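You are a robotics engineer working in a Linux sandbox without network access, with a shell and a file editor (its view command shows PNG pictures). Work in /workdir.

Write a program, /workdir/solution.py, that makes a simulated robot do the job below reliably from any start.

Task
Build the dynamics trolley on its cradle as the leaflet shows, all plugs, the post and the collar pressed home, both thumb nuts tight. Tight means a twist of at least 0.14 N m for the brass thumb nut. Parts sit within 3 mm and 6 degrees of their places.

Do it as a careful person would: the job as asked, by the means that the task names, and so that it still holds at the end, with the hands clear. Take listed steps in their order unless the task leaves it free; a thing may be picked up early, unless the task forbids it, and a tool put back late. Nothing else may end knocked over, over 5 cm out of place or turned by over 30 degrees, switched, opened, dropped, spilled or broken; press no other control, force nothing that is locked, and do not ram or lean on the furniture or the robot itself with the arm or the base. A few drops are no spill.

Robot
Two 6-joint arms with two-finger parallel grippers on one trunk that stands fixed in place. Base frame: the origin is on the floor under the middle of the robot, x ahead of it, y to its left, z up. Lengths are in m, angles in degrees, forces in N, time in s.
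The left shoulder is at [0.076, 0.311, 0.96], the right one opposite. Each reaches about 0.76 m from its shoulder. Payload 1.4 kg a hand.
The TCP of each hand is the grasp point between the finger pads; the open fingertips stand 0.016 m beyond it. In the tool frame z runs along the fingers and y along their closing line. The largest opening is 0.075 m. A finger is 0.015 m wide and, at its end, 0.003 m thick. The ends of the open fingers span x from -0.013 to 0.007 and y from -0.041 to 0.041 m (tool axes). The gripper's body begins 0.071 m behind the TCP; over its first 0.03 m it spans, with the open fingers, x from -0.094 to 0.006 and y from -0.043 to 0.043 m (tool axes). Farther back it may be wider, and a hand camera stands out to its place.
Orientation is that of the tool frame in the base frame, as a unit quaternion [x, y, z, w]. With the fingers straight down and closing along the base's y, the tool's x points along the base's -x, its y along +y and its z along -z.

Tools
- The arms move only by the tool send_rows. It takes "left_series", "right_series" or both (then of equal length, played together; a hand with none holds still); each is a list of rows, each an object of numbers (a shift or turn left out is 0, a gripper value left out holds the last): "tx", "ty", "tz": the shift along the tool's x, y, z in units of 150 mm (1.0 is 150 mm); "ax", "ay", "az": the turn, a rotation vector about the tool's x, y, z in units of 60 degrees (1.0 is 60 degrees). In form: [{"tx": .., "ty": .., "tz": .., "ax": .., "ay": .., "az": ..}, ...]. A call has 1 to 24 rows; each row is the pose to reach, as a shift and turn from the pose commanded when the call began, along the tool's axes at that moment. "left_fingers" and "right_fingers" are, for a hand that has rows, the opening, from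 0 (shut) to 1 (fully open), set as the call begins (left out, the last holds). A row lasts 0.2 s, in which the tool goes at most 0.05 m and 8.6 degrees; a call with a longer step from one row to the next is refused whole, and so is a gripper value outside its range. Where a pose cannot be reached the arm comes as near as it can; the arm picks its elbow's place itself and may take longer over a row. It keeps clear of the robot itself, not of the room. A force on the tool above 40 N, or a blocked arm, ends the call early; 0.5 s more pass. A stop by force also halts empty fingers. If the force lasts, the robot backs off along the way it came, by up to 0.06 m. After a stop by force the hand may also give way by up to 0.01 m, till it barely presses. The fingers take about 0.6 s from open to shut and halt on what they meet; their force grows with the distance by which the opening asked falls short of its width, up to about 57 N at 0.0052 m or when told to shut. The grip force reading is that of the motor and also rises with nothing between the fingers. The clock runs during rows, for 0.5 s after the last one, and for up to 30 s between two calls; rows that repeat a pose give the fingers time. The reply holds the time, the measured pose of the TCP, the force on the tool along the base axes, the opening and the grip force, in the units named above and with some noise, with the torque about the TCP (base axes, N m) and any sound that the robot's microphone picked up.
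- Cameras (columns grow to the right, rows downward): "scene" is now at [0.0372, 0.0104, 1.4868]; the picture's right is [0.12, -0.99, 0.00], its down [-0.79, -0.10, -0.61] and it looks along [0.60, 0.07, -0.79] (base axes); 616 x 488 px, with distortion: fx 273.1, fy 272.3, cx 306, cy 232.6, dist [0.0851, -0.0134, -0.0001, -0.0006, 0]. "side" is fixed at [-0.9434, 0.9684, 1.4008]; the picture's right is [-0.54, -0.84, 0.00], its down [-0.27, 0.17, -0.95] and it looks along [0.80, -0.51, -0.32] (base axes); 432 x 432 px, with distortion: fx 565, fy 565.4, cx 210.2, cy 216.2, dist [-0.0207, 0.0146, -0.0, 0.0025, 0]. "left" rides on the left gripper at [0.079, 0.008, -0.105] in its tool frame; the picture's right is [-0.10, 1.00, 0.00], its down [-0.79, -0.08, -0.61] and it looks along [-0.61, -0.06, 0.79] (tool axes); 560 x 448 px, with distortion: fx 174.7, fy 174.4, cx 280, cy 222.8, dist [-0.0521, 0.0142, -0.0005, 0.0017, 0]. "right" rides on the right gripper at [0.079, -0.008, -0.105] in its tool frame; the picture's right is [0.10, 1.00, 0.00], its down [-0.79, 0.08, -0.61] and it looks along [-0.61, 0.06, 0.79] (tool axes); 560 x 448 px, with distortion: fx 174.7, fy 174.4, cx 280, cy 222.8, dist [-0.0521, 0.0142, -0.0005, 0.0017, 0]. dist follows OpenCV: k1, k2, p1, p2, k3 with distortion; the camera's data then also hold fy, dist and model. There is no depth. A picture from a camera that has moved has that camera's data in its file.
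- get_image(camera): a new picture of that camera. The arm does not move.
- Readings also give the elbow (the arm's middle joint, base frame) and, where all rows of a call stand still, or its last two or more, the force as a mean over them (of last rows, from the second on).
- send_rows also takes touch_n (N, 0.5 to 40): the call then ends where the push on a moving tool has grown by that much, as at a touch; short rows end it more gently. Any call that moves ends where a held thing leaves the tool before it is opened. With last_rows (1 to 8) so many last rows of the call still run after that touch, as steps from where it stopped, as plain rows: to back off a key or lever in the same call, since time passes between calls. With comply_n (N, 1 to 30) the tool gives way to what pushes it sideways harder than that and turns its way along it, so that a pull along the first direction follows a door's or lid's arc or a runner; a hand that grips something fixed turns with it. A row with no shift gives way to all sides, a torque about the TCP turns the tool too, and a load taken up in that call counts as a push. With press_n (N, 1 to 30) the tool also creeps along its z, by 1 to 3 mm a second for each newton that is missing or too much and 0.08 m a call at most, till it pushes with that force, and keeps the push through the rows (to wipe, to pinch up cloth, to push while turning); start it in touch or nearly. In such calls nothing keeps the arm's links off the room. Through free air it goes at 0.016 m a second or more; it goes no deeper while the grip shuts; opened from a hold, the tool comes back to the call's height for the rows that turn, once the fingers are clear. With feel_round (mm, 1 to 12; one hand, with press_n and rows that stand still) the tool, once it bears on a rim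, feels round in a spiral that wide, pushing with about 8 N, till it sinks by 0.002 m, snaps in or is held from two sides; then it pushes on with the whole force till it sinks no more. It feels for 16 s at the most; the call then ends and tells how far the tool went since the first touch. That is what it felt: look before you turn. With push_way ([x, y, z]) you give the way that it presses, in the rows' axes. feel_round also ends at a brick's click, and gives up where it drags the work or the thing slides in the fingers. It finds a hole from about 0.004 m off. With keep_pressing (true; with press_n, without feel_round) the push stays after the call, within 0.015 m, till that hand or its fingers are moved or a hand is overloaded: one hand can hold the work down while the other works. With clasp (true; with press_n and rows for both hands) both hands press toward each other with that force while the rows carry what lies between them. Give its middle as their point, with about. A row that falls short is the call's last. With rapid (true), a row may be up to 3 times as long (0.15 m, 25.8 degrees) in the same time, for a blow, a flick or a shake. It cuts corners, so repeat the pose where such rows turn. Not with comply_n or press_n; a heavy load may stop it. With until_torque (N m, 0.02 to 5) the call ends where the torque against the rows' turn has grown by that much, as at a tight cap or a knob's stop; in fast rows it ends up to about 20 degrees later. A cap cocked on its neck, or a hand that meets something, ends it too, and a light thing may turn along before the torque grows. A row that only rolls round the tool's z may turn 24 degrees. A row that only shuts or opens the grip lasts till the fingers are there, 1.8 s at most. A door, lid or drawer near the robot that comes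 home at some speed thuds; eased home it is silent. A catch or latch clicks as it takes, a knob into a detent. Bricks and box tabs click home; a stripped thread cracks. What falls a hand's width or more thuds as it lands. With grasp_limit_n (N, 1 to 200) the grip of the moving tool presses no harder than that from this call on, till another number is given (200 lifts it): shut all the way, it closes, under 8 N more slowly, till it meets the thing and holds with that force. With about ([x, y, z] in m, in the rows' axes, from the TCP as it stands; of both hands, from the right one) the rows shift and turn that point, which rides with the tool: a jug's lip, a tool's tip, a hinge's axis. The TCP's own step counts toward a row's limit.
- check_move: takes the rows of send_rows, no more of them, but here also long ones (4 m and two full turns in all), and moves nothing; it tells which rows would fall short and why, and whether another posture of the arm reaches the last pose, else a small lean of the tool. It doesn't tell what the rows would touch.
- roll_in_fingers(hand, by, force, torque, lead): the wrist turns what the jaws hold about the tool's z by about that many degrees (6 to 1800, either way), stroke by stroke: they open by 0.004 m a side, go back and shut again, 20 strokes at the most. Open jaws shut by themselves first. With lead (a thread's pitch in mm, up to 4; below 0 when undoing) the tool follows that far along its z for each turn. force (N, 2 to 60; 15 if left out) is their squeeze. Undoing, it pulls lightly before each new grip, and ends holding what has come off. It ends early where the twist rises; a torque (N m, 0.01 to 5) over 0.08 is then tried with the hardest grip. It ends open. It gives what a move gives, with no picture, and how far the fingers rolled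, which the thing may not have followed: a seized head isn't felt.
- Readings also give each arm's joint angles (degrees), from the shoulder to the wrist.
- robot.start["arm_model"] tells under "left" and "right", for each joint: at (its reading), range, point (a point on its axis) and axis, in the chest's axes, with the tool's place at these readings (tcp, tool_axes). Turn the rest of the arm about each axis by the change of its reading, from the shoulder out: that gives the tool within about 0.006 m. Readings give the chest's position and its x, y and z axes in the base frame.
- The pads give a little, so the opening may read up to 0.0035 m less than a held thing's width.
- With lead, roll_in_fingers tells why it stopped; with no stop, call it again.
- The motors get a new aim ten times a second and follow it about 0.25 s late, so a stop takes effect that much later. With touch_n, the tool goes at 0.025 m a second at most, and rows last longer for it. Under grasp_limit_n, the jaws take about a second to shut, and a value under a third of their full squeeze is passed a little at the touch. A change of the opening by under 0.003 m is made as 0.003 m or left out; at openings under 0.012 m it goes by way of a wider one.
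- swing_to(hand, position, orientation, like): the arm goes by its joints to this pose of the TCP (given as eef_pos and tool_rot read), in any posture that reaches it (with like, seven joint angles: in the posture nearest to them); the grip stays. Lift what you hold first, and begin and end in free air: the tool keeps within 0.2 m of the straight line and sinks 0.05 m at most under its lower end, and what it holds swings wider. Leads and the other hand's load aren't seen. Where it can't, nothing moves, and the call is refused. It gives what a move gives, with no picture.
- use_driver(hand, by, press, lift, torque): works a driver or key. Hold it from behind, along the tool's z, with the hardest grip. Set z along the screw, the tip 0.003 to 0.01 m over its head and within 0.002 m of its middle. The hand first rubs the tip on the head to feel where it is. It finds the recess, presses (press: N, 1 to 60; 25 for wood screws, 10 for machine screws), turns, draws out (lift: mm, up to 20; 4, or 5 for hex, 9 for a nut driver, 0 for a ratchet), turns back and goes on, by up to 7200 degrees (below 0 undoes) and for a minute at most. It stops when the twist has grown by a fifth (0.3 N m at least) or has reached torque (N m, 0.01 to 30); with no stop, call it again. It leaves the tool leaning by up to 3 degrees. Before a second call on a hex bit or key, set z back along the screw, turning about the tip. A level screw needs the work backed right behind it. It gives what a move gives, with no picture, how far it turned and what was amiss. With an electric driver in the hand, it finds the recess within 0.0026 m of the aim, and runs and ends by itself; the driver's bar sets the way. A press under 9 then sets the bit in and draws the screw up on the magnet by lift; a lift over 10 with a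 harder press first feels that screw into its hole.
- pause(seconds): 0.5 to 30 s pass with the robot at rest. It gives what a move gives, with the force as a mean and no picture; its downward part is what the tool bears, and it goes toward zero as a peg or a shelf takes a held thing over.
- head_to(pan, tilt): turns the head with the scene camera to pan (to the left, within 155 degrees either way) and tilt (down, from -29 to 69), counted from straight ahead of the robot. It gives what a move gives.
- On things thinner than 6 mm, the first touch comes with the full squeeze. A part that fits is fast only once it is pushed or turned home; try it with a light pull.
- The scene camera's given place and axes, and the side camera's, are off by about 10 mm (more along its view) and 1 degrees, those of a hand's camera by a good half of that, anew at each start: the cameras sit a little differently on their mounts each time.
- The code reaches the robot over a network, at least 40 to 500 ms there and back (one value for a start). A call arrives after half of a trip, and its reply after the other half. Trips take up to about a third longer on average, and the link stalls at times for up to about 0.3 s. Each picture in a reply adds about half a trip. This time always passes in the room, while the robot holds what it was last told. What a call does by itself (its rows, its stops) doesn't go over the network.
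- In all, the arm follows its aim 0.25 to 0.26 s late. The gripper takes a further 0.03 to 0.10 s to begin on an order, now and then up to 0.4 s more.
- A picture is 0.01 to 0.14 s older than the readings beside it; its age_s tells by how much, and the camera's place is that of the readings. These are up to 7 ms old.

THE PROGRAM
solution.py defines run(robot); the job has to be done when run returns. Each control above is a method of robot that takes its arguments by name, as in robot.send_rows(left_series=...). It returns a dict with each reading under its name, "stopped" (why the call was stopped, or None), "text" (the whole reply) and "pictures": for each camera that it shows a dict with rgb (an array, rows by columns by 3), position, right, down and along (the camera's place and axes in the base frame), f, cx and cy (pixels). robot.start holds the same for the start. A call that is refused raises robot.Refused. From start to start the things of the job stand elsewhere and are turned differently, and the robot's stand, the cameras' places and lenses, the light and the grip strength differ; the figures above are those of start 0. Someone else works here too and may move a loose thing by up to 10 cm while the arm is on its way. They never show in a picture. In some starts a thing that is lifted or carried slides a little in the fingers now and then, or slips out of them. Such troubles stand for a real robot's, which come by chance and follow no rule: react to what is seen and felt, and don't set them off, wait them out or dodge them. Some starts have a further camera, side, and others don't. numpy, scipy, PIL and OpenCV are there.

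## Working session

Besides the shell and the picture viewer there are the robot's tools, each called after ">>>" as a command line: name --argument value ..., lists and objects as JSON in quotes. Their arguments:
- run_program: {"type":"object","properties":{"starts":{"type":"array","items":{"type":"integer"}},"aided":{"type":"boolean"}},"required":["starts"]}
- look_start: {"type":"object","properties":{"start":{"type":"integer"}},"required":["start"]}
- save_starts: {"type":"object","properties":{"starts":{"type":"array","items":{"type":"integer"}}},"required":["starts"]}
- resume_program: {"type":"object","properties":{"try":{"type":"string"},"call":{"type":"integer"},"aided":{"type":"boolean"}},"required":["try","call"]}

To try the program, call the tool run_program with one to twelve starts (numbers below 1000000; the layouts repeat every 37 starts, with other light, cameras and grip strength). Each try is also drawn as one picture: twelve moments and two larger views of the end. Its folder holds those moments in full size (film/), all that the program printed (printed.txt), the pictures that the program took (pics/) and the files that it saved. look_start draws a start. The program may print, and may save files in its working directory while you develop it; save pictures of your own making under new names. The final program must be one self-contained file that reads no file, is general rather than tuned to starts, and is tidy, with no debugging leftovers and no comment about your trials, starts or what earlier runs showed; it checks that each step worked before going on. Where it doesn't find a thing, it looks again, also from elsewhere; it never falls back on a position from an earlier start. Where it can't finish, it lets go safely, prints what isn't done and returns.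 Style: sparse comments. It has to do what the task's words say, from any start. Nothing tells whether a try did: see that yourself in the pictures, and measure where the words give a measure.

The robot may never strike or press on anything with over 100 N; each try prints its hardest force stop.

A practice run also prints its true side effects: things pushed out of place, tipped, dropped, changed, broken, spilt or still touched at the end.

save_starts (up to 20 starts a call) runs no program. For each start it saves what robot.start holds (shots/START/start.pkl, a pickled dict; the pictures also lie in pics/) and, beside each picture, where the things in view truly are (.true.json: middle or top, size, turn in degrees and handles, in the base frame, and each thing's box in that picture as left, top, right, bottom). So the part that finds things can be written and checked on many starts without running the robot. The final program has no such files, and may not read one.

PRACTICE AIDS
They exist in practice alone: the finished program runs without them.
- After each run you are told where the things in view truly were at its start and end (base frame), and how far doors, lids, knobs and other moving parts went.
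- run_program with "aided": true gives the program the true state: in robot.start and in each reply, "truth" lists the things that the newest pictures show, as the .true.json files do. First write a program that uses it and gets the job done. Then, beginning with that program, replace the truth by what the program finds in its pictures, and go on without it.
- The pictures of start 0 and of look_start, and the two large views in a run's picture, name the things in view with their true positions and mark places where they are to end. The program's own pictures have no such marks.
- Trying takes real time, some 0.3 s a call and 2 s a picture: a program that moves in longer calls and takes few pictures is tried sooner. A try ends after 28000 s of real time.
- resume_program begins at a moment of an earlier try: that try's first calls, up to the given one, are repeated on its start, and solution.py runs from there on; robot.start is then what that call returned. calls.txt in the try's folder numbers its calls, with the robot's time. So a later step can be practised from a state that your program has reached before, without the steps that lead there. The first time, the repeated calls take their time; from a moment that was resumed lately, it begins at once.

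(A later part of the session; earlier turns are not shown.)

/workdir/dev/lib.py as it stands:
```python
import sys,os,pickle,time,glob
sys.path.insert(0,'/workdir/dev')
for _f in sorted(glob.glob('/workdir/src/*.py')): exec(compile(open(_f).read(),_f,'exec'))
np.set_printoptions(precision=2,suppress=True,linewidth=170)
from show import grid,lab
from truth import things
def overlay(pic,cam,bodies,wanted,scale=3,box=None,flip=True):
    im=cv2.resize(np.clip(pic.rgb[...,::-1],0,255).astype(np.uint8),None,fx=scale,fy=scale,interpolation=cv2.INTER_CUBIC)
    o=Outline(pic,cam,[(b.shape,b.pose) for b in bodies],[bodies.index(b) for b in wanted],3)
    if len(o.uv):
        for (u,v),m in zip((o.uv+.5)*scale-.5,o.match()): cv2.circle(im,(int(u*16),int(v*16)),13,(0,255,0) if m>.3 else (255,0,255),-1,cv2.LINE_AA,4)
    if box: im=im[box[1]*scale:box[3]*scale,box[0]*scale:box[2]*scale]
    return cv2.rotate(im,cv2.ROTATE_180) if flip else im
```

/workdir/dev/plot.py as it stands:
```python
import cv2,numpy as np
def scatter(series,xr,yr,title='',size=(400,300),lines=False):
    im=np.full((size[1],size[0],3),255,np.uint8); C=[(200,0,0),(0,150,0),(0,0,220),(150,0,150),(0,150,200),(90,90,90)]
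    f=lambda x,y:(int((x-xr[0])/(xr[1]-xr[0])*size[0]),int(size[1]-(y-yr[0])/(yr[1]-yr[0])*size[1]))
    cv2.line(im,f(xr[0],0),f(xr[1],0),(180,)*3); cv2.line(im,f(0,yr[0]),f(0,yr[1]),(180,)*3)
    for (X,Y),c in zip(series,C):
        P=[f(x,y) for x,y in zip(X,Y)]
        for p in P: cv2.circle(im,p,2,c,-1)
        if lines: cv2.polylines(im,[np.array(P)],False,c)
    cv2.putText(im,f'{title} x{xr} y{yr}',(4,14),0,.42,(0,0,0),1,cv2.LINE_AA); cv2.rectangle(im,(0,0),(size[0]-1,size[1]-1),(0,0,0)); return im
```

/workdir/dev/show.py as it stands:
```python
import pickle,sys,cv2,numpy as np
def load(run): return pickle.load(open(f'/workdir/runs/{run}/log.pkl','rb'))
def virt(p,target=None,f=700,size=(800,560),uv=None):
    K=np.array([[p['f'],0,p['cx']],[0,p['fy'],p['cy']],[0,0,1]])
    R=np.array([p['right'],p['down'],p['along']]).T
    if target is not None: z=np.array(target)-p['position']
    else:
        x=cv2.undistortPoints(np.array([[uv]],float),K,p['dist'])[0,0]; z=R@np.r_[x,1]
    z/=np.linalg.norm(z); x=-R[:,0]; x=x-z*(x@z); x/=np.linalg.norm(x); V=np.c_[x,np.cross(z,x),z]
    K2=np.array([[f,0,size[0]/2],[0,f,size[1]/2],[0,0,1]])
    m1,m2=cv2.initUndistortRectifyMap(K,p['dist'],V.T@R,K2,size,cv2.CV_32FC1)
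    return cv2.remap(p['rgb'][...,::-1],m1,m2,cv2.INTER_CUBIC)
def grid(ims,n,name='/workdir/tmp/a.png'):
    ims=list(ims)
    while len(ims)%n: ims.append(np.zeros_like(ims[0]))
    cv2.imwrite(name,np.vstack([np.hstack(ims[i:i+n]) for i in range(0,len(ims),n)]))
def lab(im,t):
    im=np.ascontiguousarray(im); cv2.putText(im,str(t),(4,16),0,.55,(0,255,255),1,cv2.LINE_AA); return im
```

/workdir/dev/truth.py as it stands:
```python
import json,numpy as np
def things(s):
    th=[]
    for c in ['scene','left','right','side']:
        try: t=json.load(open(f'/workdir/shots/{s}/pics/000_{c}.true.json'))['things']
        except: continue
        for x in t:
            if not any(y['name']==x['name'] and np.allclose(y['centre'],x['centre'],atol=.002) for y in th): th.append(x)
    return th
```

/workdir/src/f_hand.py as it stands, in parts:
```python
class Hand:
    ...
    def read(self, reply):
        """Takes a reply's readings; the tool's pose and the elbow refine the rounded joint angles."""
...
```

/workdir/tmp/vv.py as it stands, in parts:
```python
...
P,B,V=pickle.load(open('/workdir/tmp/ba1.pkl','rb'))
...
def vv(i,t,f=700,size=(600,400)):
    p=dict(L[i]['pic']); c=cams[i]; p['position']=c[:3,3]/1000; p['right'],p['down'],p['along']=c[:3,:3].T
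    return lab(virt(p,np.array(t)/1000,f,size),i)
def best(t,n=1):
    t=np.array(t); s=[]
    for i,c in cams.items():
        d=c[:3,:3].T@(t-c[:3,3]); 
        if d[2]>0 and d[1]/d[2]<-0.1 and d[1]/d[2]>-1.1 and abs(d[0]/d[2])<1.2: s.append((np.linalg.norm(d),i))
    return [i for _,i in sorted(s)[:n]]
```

View /workdir/tmp/a.png

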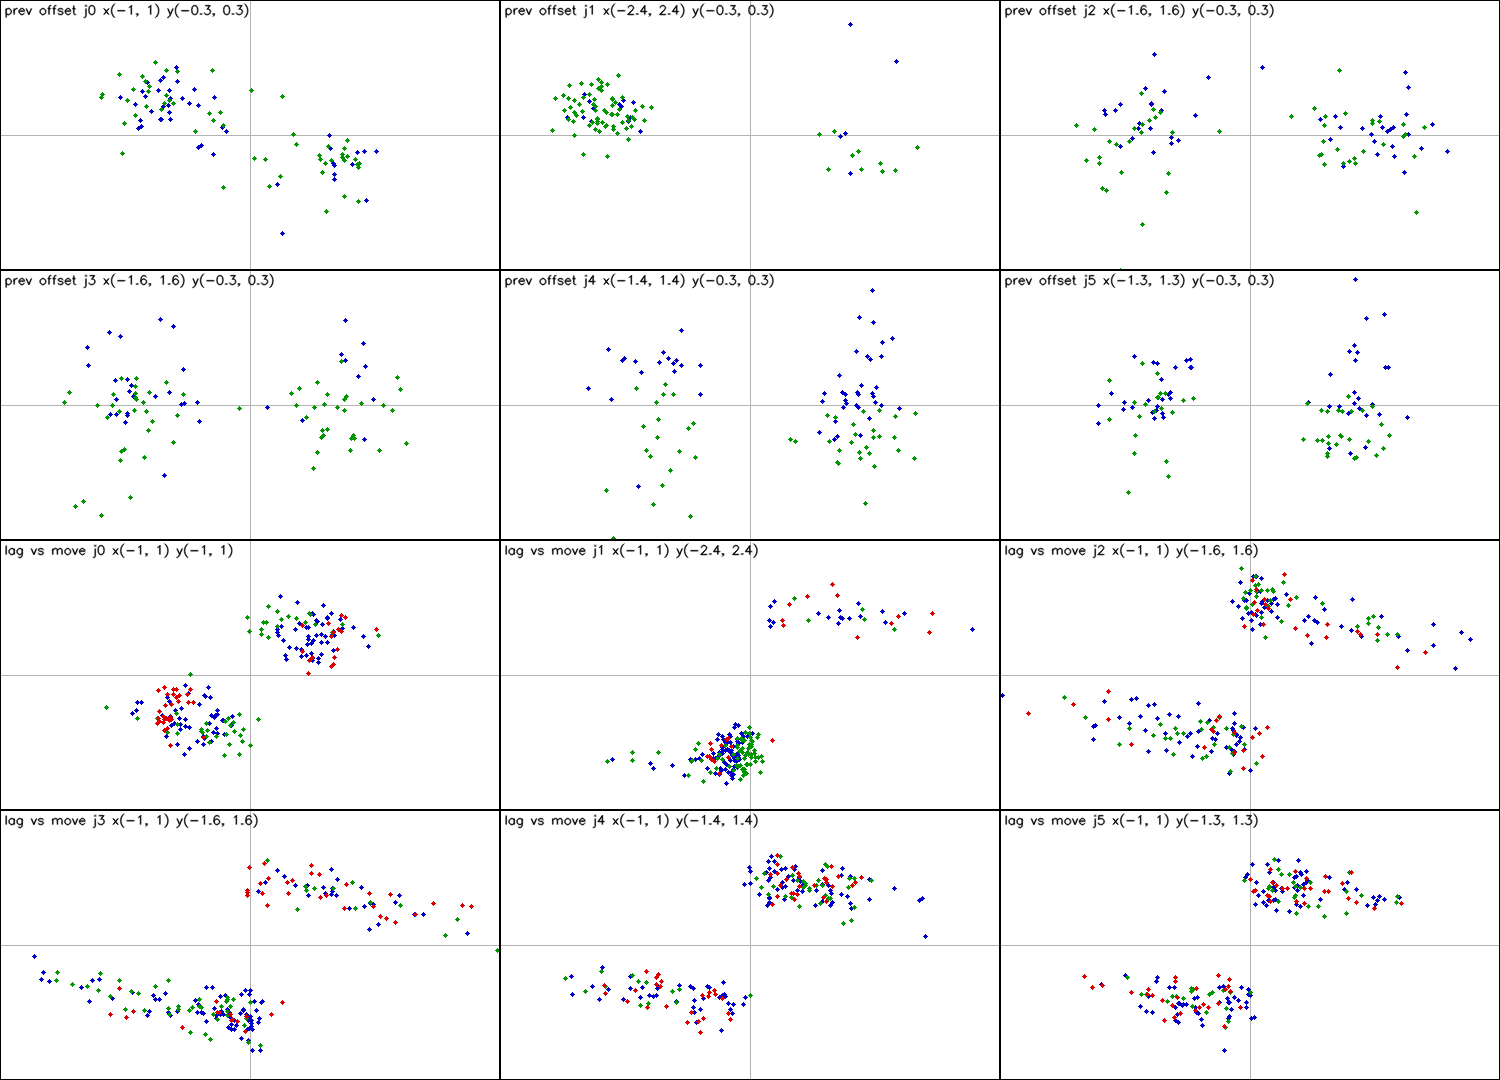

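```bash
cd /workdir; cat > tmp/p3.py <<'E'
exec(open('/workdir/dev/lib.py').read())
from plot import scatter
rec=pickle.load(open('runs/012_start2/rec.pkl','rb'))
ims=[]
for hn in HANDS:
 for j in range(6):
    r=[1,2.4,1.6,1.6,1.4,1.3][j]
    D=np.array([(i/2,np.degrees(q1[j]-q0[j]),np.degrees(A[-1][j]-q1[j])) for i,(tag,h,aa,A,q0,q1) in enumerate(rec) if tag in(0,1) and h==hn])
    m=np.abs(D[:,1])>.12
    ims.append(scatter([(D[m,0],D[m,2]),(D[~m,0],D[~m,2])],(0,170),(-r,r),f'{hn} lag vs time j{j}',size=(500,270)))
cv2.imwrite('tmp/a.png',np.vstack([np.hstack(ims[k:k+3]) for k in (0,3,6,9)]))
H=np.degrees([q1-q0 for tag,h,aa,A,q0,q1 in rec if tag=='hold']); print(H.std(0)); print((H*100).round())
E
python3 tmp/p3.py
```

```text
[0.02 0.02 0.05 0.06 0.03 0.03]
[[ -1.  -1.  -3.  -0.   0.  -0.]
 [ -0.  -0.  -1.  -0.   0.  -0.]
 [  0.  -1.   2. -30.  -3.   4.]
 [ -1.  -0.   0.   0.   0.  -0.]
 [  1.  -1.  -1.   0.  -0.   0.]
 [ -1.  -0.   0.   0.   0.  -0.]
 [ -1.  -0.   0.   0.   0.  -0.]
 [ -0.  -2.  -2.  -1.   1.  -0.]
 [  0.  -2.   4.  -3.   0.   0.]
 [  1.   1.   2.  -0.  -0.  -3.]
 [  0.   0.   0.   0.   0.   0.]
 [  2.   1.  -5.   3.  -1.   1.]
 [  2.   0.   0.   1.   9. -10.]
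 [  1.   0.  -7.   1.   1.  -4.]
 [ -1.  -1.   1.   1.   0.  -0.]
 [  1.  -6.   2.   4.   2.   7.]
 [  0.   0.   0.   0.   0.   0.]
 [  0.   0.   0.   0.   0.   0.]
 [ -1.   0.  -7.   3.  -3.  -4.]
 [  1.  -1.  -0.   1.  -0.   0.]
 [ -0.  -0.  -8.   3.  -1. -11.]
 [  7.   8. -23.   9.   1.   2.]
 [  0.   0.   0.   0.   0.   0.]
 [ -0.   2.  -4.   3.  -0.  -0.]
 [ -0.   0.  -0.   0.  10.  -1.]
 [  1.  -1.  -1.  -2.   1.   0.]
 [ -3.  -2.   5.   1.  -2.   3.]
 [  2.  -3.   0.  -0.  -1.   1.]
 [  0.  -1.  -0.   1.   0.  -0.]
 [  0.  -1.   1.   1.  -0.   0.]]
```

View /workdir/tmp/a.png

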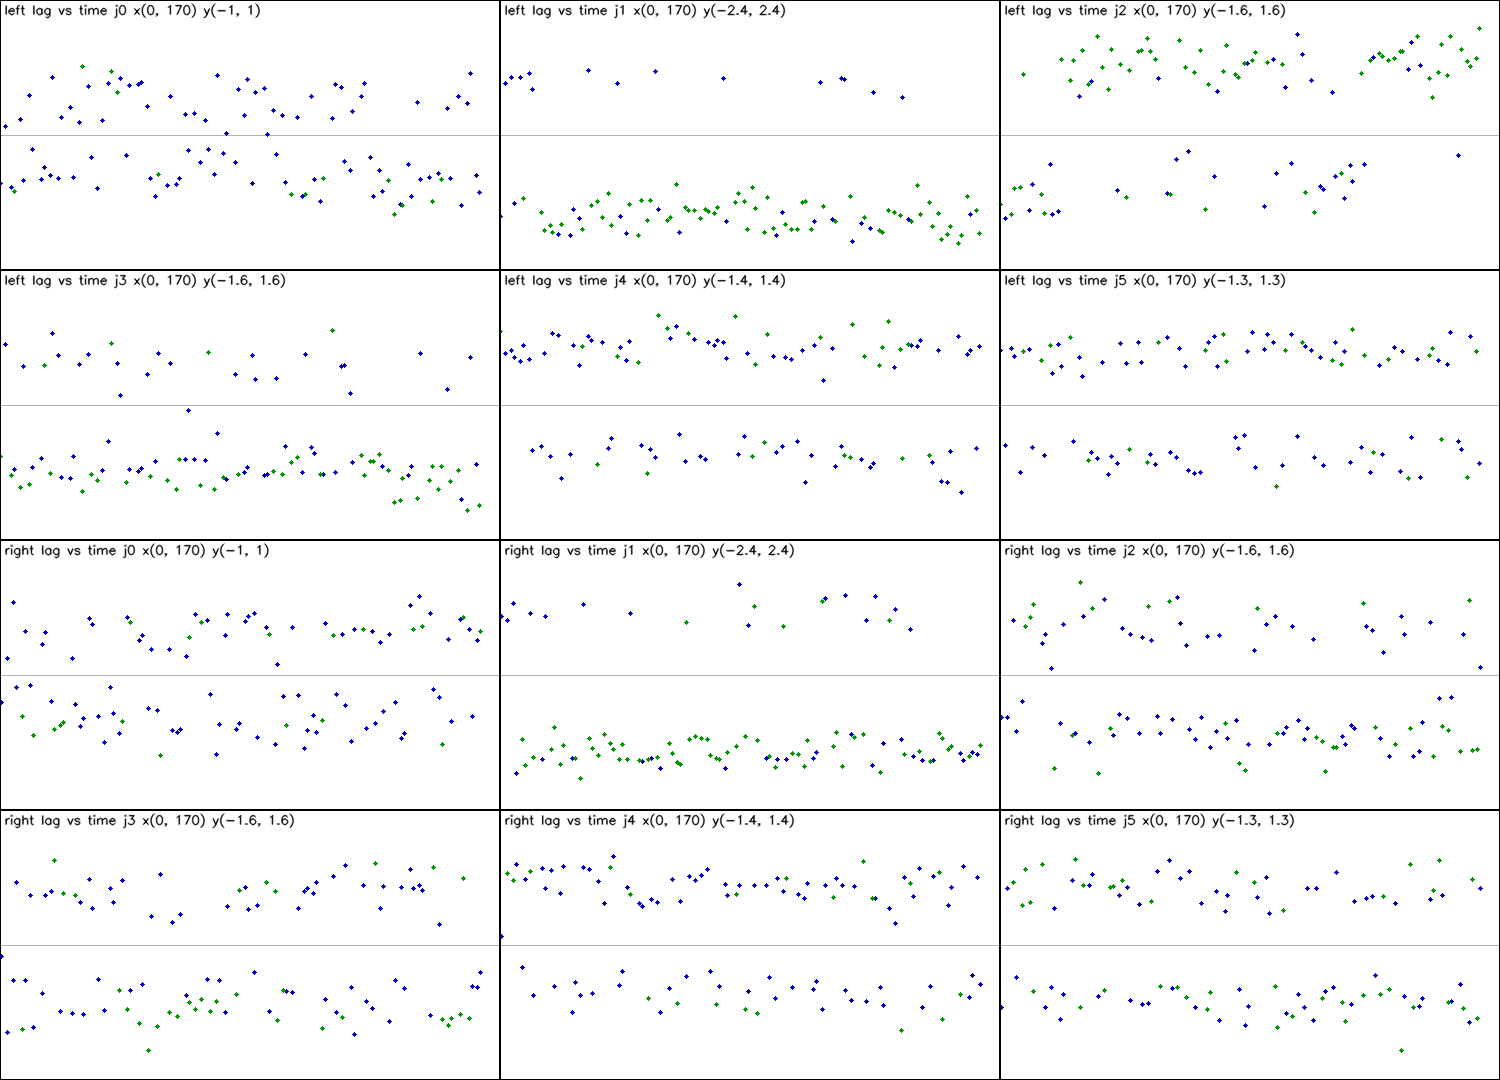

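```bash
cd /workdir; cat > tmp/s1.py <<'E'
exec(open('/workdir/dev/lib.py').read())
ims=[]
for s in (1,2):
    S=pickle.load(open(f'runs/011_start{s}/survey.pkl','rb'))
    print(S.keys(), [k for k in S['scene']], len(S['pics']))
    ims.append(S['scene']['pictures']['scene']['rgb'][...,::-1])
    for h,rd,im in S['pics']: ims.append(cv2.resize(cv2.rotate(im['pictures'][h]['rgb'][...,::-1],cv2.ROTATE_180),(616,488)))
print(len(ims))
n=len(ims)//2
cv2.imwrite('tmp/a.png',cv2.resize(np.vstack([np.hstack(ims[:n]),np.hstack(ims[n:])]),None,fx=.8,fy=.8,interpolation=cv2.INTER_AREA))
print(S['scene']['truth'])
E
python3 tmp/s1.py; cat runs/011_start1/solution.py
```

```text
dict_keys(['start', 'pics', 'scene', 'read']) ['stopped', 'text', 'taken', 'truth', 'pictures'] 3
dict_keys(['start', 'pics', 'scene', 'read']) ['stopped', 'text', 'taken', 'truth', 'pictures'] 3
8
[{'name': 'wheel set', 'centre': [0.524, 0.461, 0.785], 'size': [0.046, 0.088, 0.046], 'yaw': -93.0, 'tilt': 2, 'foot_top_z': [0.761, 0.809]}, {'name': 'wheel set', 'centre': [0.519, 0.384, 0.785], 'size': [0.046, 0.088, 0.046], 'yaw': -93.0, 'tilt': 2, 'foot_top_z': [0.761, 0.809]}, {'name': 'ballast block', 'centre': [0.632, 0.439, 0.772], 'size': [0.06, 0.03, 0.02], 'yaw': -93.0, 'tilt': 0, 'foot_top_z': [0.762, 0.782]}, {'name': 'trolley deck', 'centre': [0.694, 0.375, 0.779], 'size': [0.21, 0.054, 0.014], 'yaw': -93.0, 'tilt': 0, 'foot_top_z': [0.772, 0.786]}, {'name': 'brass mass', 'centre': [0.499, -0.173, 0.776], 'size': [0.048, 0.048, 0.007], 'yaw': 176.0, 'tilt': 0, 'foot_top_z': [0.772, 0.779]}, {'name': 'brass mass', 'centre': [0.493, -0.253, 0.776], 'size': [0.048, 0.048, 0.007], 'yaw': 176.0, 'tilt': 0, 'foot_top_z': [0.772, 0.779]}, {'name': 'red mass', 'centre': [0.488, -0.333, 0.777], 'size': [0.048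, 0.048, 0.011], 'yaw': 176.0, 'tilt': 0, 'foot_top_z': [0.772, 0.783]}, {'name': 'timing card', 'centre': [0.628, -0.262, 0.789], 'size': [0.09, 0.002, 0.055], 'yaw': -94.0, 'tilt': 0, 'foot_top_z': [0.762, 0.817]}, {'name': 'axle keeper', 'centre': [0.484, 0.305, 0.764], 'size': [0.04, 0.018, 0.024], 'yaw': -93.0, 'tilt': 0, 'foot_top_z': [0.752, 0.776]}, {'name': 'brass thumb nut', 'centre': [0.424, -0.163, 0.769], 'size': [0.022, 0.022, 0.014], 'yaw': 176.0, 'tilt': 0, 'foot_top_z': [0.762, 0.776]}, {'name': 'axle keeper', 'centre': [0.544, 0.301, 0.764], 'size': [0.04, 0.018, 0.024], 'yaw': -93.0, 'tilt': 0, 'foot_top_z': [0.752, 0.776]}, {'name': 'brass thumb nut', 'centre': [0.42, -0.228, 0.769], 'size': [0.022, 0.022, 0.014], 'yaw': 176.0, 'tilt': 0, 'foot_top_z': [0.762, 0.776]}, {'name': 'mass post', 'centre': [0.413, -0.333, 0.778], 'size': [0.012, 0.012, 0.059], 'yaw': 176.0, 'tilt': 0, 'foot_top_z': [0.749, 0.808]}, {'name': 'grip collar', 'centre': [0.416, -0.283, 0.769], 'size': [0.024, 0.024, 0.014], 'yaw': 176.0, 'tilt': 0, 'foot_top_z': [0.762, 0.776]}, {'name': 'card clip', 'centre': [0.569, -0.173, 0.773], 'size': [0.03, 0.028, 0.042], 'yaw': -94.0, 'tilt': 0, 'foot_top_z': [0.752, 0.794]}, {'name': 'red buffer', 'centre': [0.559, -0.332, 0.766], 'size': [0.037, 0.032, 0.027], 'yaw': -94.0, 'tilt': 0, 'foot_top_z': [0.752, 0.78]}]
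exec(open('/workdir/dev/lib.py').read())
def run(robot):
    c=Cell(robot); out=dict(start=robot.start,pics=[])
    t=time.time()
    for h in c.hands: c.swing(h,h.home)
    r=c.call(robot.head_to,pan=0,tilt=52); print(r['time_s'])
    out['scene']=robot.get_image(camera='scene'); out['read']=r
    th=out['scene']['truth']; th=th['things'] if isinstance(th,dict) else th
    g=lambda n:np.array([x for x in th if x['name']==n][0]['centre'])*1000
    d,k=g('trolley deck'),g('timing card')
    for h,p in ((c.hands[0],d+[-60,0,0]),(c.hands[1],k+[-60,0,0]),(c.hands[0],(d+k)/2+[-30,50,0])):
        T=at(p[0],p[1],920)@turn(EY,180-15)
        while h.room(T)<5: T=at(-10,h.side*5)@T
        c.travel(h,T); r=c.call(robot.pause,seconds=.5); q=h.q
        im=robot.get_image(camera=h.name); out['pics'].append((h.name,r,im))
        print(h.name,r['time_s'],np.degrees(h.joints(T)-q),(inv(h.chain.pose(q))@Picture(im['pictures'][h.name]).stated)[:3].round(4).tolist())
        for i in range(2):
            T=at(*c.belief.random.normal(0,3,3))@T
            t0=c.call(robot.pause,seconds=.5)['time_s']; b=c.settle(h,T,T[:3,3],spread((.4,.4,.8),.8)); print('settle',round(b,2),round(c.call(robot.pause,seconds=.5)['time_s']-t0,1),np.degrees(h.friction),np.degrees(h.bias))
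    pickle.dump(out,open('survey.pkl','wb'))
```

View /workdir/tmp/a.png

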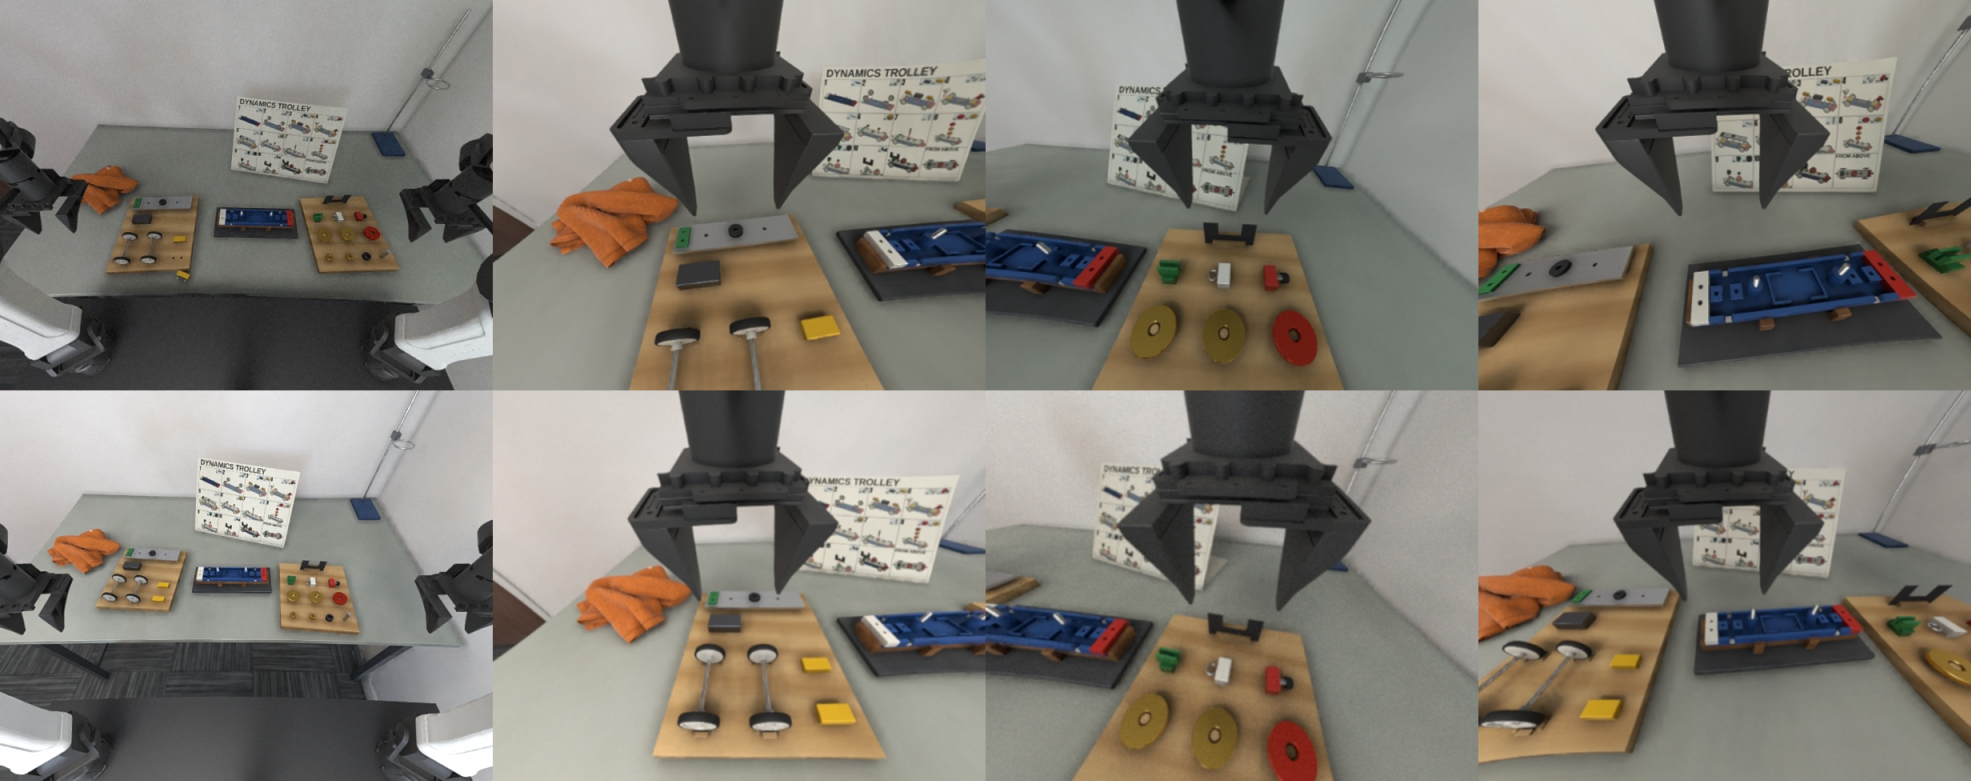

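```bash
cd /workdir
cat > tmp/s2.py <<'E'
exec(open('/workdir/dev/lib.py').read())
log=pickle.load(open('runs/006_start7/log.pkl','rb'))
print(type(log),len(log)); 
print(open('tmp/vv.py').read()); print(open('dev/show.py').read())
E
python3 tmp/s2.py; ls runs/006_start7 runs/006_start7/pics | head -60
```

```text
<class 'list'> 48
import sys; sys.path.insert(0,'/workdir/dev')
from show import *
L=load('006_start7')
import pickle
P,B,V=pickle.load(open('/workdir/tmp/ba1.pkl','rb'))
cams={v[0]:v[3] for v in V}
def vv(i,t,f=700,size=(600,400)):
    p=dict(L[i]['pic']); c=cams[i]; p['position']=c[:3,3]/1000; p['right'],p['down'],p['along']=c[:3,:3].T
    return lab(virt(p,np.array(t)/1000,f,size),i)
def best(t,n=1):
    t=np.array(t); s=[]
    for i,c in cams.items():
        d=c[:3,:3].T@(t-c[:3,3]); 
        if d[2]>0 and d[1]/d[2]<-0.1 and d[1]/d[2]>-1.1 and abs(d[0]/d[2])<1.2: s.append((np.linalg.norm(d),i))
    return [i for _,i in sorted(s)[:n]]

import pickle,sys,cv2,numpy as np
def load(run): return pickle.load(open(f'/workdir/runs/{run}/log.pkl','rb'))
def virt(p,target=None,f=700,size=(800,560),uv=None):
    K=np.array([[p['f'],0,p['cx']],[0,p['fy'],p['cy']],[0,0,1]])
    R=np.array([p['right'],p['down'],p['along']]).T
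    if target is not None: z=np.array(target)-p['position']
    else:
        x=cv2.undistortPoints(np.array([[uv]],float),K,p['dist'])[0,0]; z=R@np.r_[x,1]
    z/=np.linalg.norm(z); x=-R[:,0]; x=x-z*(x@z); x/=np.linalg.norm(x); V=np.c_[x,np.cross(z,x),z]
    K2=np.array([[f,0,size[0]/2],[0,f,size[1]/2],[0,0,1]])
    m1,m2=cv2.initUndistortRectifyMap(K,p['dist'],V.T@R,K2,size,cv2.CV_32FC1)
    return cv2.remap(p['rgb'][...,::-1],m1,m2,cv2.INTER_CUBIC)
def grid(ims,n,name='/workdir/tmp/a.png'):
    ims=list(ims)
    while len(ims)%n: ims.append(np.zeros_like(ims[0]))
    cv2.imwrite(name,np.vstack([np.hstack(ims[i:i+n]) for i in range(0,len(ims),n)]))
def lab(im,t):
    im=np.ascontiguousarray(im); cv2.putText(im,str(t),(4,16),0,.55,(0,255,255),1,cv2.LINE_AA); return im

runs/006_start7:
calls.txt
film
film.png
log.pkl
pics
printed.txt
solution.py

runs/006_start7/pics:
000_left.json
000_left.png
000_right.json
000_right.png
000_scene.json
000_scene.png
000_side.json
000_side.png
003_left.json
003_left.png
006_left.json
006_left.png
008_left.json
008_left.png
011_left.json
011_left.png
013_left.json
013_left.png
015_left.json
015_left.png
018_left.json
018_left.png
020_left.json
020_left.png
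023_left.json
023_left.png
025_left.json
025_left.png
028_left.json
028_left.png
030_left.json
030_left.png
033_left.json
033_left.png
037_left.json
037_left.png
039_left.json
039_left.png
042_left.json
042_left.png
044_left.json
044_left.png
047_left.json
047_left.png
049_left.json
049_left.png
052_left.json
052_left.png
054_left.json
054_left.png
```

```bash
cd /workdir; cat > tmp/s3.py <<'E'
exec(open('tmp/vv.py').read())
import numpy as np
print({k:(np.round(v[:3,3],0) if hasattr(v,'shape') else v) for k,v in B.items()} if isinstance(B,dict) else B)
E
python3 tmp/s3.py | cut -c1-2500
```

```text
[['chassis', array([[-1.59916542e-08,  1.00000000e+00, -1.11636965e-08,
         4.45000000e+02],
       [-1.00000000e+00, -1.59916537e-08,  4.35079070e-08,
         4.70000000e+01],
       [ 4.35079068e-08,  1.11636972e-08,  1.00000000e+00,
         7.40000000e+02],
       [ 0.00000000e+00,  0.00000000e+00,  0.00000000e+00,
         1.00000000e+00]])], ['lboard', array([[ 2.61805178e-03,  9.99996573e-01, -5.94338626e-09,
         4.04415232e+02],
       [-9.99996573e-01,  2.61805178e-03, -1.73145418e-08,
         3.63470716e+02],
       [-1.72989223e-08,  5.98869626e-09,  1.00000000e+00,
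         7.40000000e+02],
       [ 0.00000000e+00,  0.00000000e+00,  0.00000000e+00,
         1.00000000e+00]])], ['rboard', array([[-5.08117496e-02,  9.98708249e-01,  5.77543331e-08,
         3.87015626e+02],
       [-9.98708249e-01, -5.08117496e-02,  5.34573898e-08,
        -2.73112071e+02],
       [ 5.63229349e-08, -5.49634653e-08,  1.00000000e+00,
         7.39999999e+02],
       [ 0.00000000e+00,  0.00000000e+00,  0.00000000e+00,
         1.00000000e+00]])], ['deck', array([[-2.49028454e-03,  9.99996899e-01,  2.30351783e-09,
         5.05323883e+02],
       [-9.99996899e-01, -2.49028454e-03, -2.01701842e-08,
         3.63614624e+02],
       [-2.01643852e-08, -2.35374018e-09,  1.00000000e+00,
         7.72000000e+02],
       [ 0.00000000e+00,  0.00000000e+00,  0.00000000e+00,
         1.00000000e+00]])], ['ballast', array([[-2.59970940e-03,  9.99996621e-01,  1.15279672e-09,
         4.40032203e+02],
       [-9.99996621e-01, -2.59970940e-03,  4.47083744e-09,
         4.23789250e+02],
       [ 4.47381927e-09, -1.14116995e-09,  1.00000000e+00,
         7.62000000e+02],
       [ 0.00000000e+00,  0.00000000e+00,  0.00000000e+00,
         1.00000000e+00]])], ['wheels', array([[ 2.23583829e-03,  9.99997501e-01,  3.05036019e-09,
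         3.28770863e+02],
       [-9.99997501e-01,  2.23583829e-03, -1.00792238e-10,
         4.39811980e+02],
       [-1.07612098e-10, -3.05012721e-09,  1.00000000e+00,
         7.85000000e+02],
       [ 0.00000000e+00,  0.00000000e+00,  0.00000000e+00,
         1.00000000e+00]])], ['wheels', array([[ 2.60001751e-03,  9.99996620e-01, -4.13101924e-10,
         3.28906294e+02],
       [-9.99996620e-01,  2.60001751e-03, -7.17149437e-11,
         3.61007490e+02],
       [-7.06406291e-11,  4.13286988e-10,  1.00000000e+00,
         7.85000000e+02],
       [ 0.00000000e+00,  0.00000000e+00,  0.00000000e+00,
         1.00000000e+00]])], ['card', array([[-5.10209786e-02,  9.98697582e-01, -1.92258929e-09,
         4.97499430e+02],
       [-9.98697582e-01, -5.10209786e-02,  1.12380970e-08,
        -2.78291672e+02],
       [ 1.11253679e-08,  2.49346398e-09,  1.00000000e+00,
         7.62000000e+02],
       [ 0.00000000e+00,  0.00000000e+00,  0.00000000e+00,
         1.00000000e+00]])], ['clip', array([[-5.20701399e-02,  9.98643430e-01, -2.63115903e-10,
         4.36580888e+02],
       [-9.98643430e-01, -5.20701399e-02,  1.96373352e-10,
        -1.89616933e+02],
       [ 1.82406476e-10,  2.72984156e-10,  1.00000000e+00,
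         7.62000000e+02],
       [ 0.00000000e+00,  0.00000000e+00,  0.00000000e+00,
         1.00000000e+00]])], ['eye', array([[-5.92699533e-02,  9.98241991e-01,  6.47212899e-10,
         4.32555948e+02],
       [-9.98241991e-01, -5.92699533e-02,  9.17243289e-10,
        -2.69846133e+02],
       [ 9.53991046e-10, -5.91710126e-10,  1.00000000e+00,
         7.62000000e+02],
       [ 0.00000000e+00,  0.00000000e+00,  0.00000000e+00,
         1.00000000e+00]])], ['buffer', array([[-5.03143794e-02,  9.98733430e-01,  1.16451971e-09,
         4.29153073e+02],
       [-9.98733430e-01, -5.03143794e-02, -6.03986972e-10,
        -3.40237476e+02],
       [-5.44629894e-10, -1.19343399e-09,  1.00000000e+00,
         7.62000000e+02],
       [ 0.00000000e+00,  0.00000000e+00,  0.00000000e+00,
         1.00000000e+00]])], ['brass', array([[-5.23359562e-02,  9.98629535e-01,  1.25264025e-09,
         3.65902186e+02],
       [-9.98629535e-01, -5.23359562e-02, -3.56491672e-09,
        -1.90992296e+02],
       [-3.49447300e-09, -1.43749687e-09,  1.00000000e+00,
         7.72000000e+02],
       [ 0.00000000e+00,  0.00000000e+00,  0.00000000e+00,
         1.00000000e+00]])], ['brass', array([[-5.23359561e-02,  9.98629535e-01,  1.77816910e-09,
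         3.61804992e+02],
       [-9.98629535e-01, -5.23359561e-02, -3.43457891e-09,
        -2.71150542e+02],
       [-3.33680975e-09, -1.95548416e-09,  1.00000000e+00,
         7.72000000e+02],
       [ 0.00000000e+00,  0.00000000e+00,  0.00000000e+00,
         1.00000000e+00]])], ['redmass', array([[-5.23359562e-02,  9.98629535e-01,  3.46423065e-10,
         3.57895100e+02],
       [-9.98629535e-01, -5.23359562e-02,  3.57175031e-09,
        -3.51507021e+02],
       [ 3.58498573e-09, -1.59017337e-10,  1.00000000e+00,
         7.72000000e+02],
       [ 0.00000000e+00,  0.00000000e+00,  0.00000000e+00,
         1.00000000e+00]])], ['nut', array([[-5.23359563e-02,  9.98629535e-01, -4.55053928e-11,
         2.91033796e+02],
       [-9.98629535e-01, -5.23359563e-02, -1.01304323e-09,
        -1.81761816e+02],
       [-1.01403646e-09, -7.57555692e-12,  1.00000000e+00,
         7.62000000e+02],
       [ 0.00000000e+00,  0.00000000e+00,  0.00000000e+00,
         1.00000000e+00]])], ['nut', array([[-5.23359562e-02,  9.98629535e-01, -8.91470201e-11,
         2.87799508e+02],
       [-9.98629535e-01, -5.23359562e-02, -3.18441674e-10,
        -2.47155943e+02],
       [-3.22670855e-10,  7.23588977e-11,  1.00000000e+00,
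         7.62000000e+02],
       [ 0.00000000e+00,  0.00000000e+00,  0.00000000e+00,
         1.00000000e+00]])], ['collar', array([[-5.23359563e-02,  9.98629535e-01, -1.74538850e-10,
         2.84924943e+02],
       [-9.98629535e-01, -5.23359563e-02, -2.68004396e-10,
        -3.02352378e+02],
       [-2.76771763e-10,  1.60273385e-10,  1.00000000e+00,
         7.62000000e+02],
       [ 0.00000000e+00,  0.00000000e+00,  0.00000000e+00,
         1.00000000e+00]])], ['post', array([[-5.23359562e-02,  9.98629535e-01,  4.88098751e-10,
         2.81827916e+02],
       [-9.98629535e-01, -5.23359562e-02, -2.78713286e-10,
        -3.52469337e+02],
       [-2.52786205e-10, -5.02016555e-10,  1.00000000e+00,
         7.62000000e+02],
       [ 0.00000000e+00,  0.00000000e+00,  0.00000000e+00,
         1.00000000e+00]])], ['keeper', array([[-5.42259169e-01,  4.06601838e-10,  8.40211279e-01,
         2.54190899e+02],
       [ 8.40211279e-01, -1.56462241e-11,  5.42259169e-01,
         2.26667151e+02],
       [ 2.33629709e-10,  1.00000000e+00, -3.33147142e-10,
         7.49000000e+02],
       [ 0.00000000e+00,  0.00000000e+00,  0.00000000e+00,
         1.00000000e+00]])], ['keeper', array([[-9.75776265e-01, -2.48995673e-10, -2.18770842e-01,
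         3.51497069e+02],
       [-2.18770842e-01,  3.63285956e-10,  9.75776265e-01,
         2.19355876e+02],
       [-1.63487693e-10,  1.00000000e+00, -4.08958806e-10,
         7.49000000e+02],
       [ 0.00000000e+00,  0.00000000e+00,  0.00000000e+00,
         1.00000000e+00]])]]
```

```bash
cd /workdir; cat > tmp/s3.py <<'E'
exec(open('tmp/vv.py').read())
import numpy as np
ims=[]
for t in ([329,400,775],[505,363,770],[362,-270,770],[497,-278,780]):
    for i in best(t,4)[:4:1][:3]: ims.append(vv(i,t,f=520,size=(600,380)))
grid(ims,3)
E
python3 tmp/s3.py
```

```text
(no output)
```

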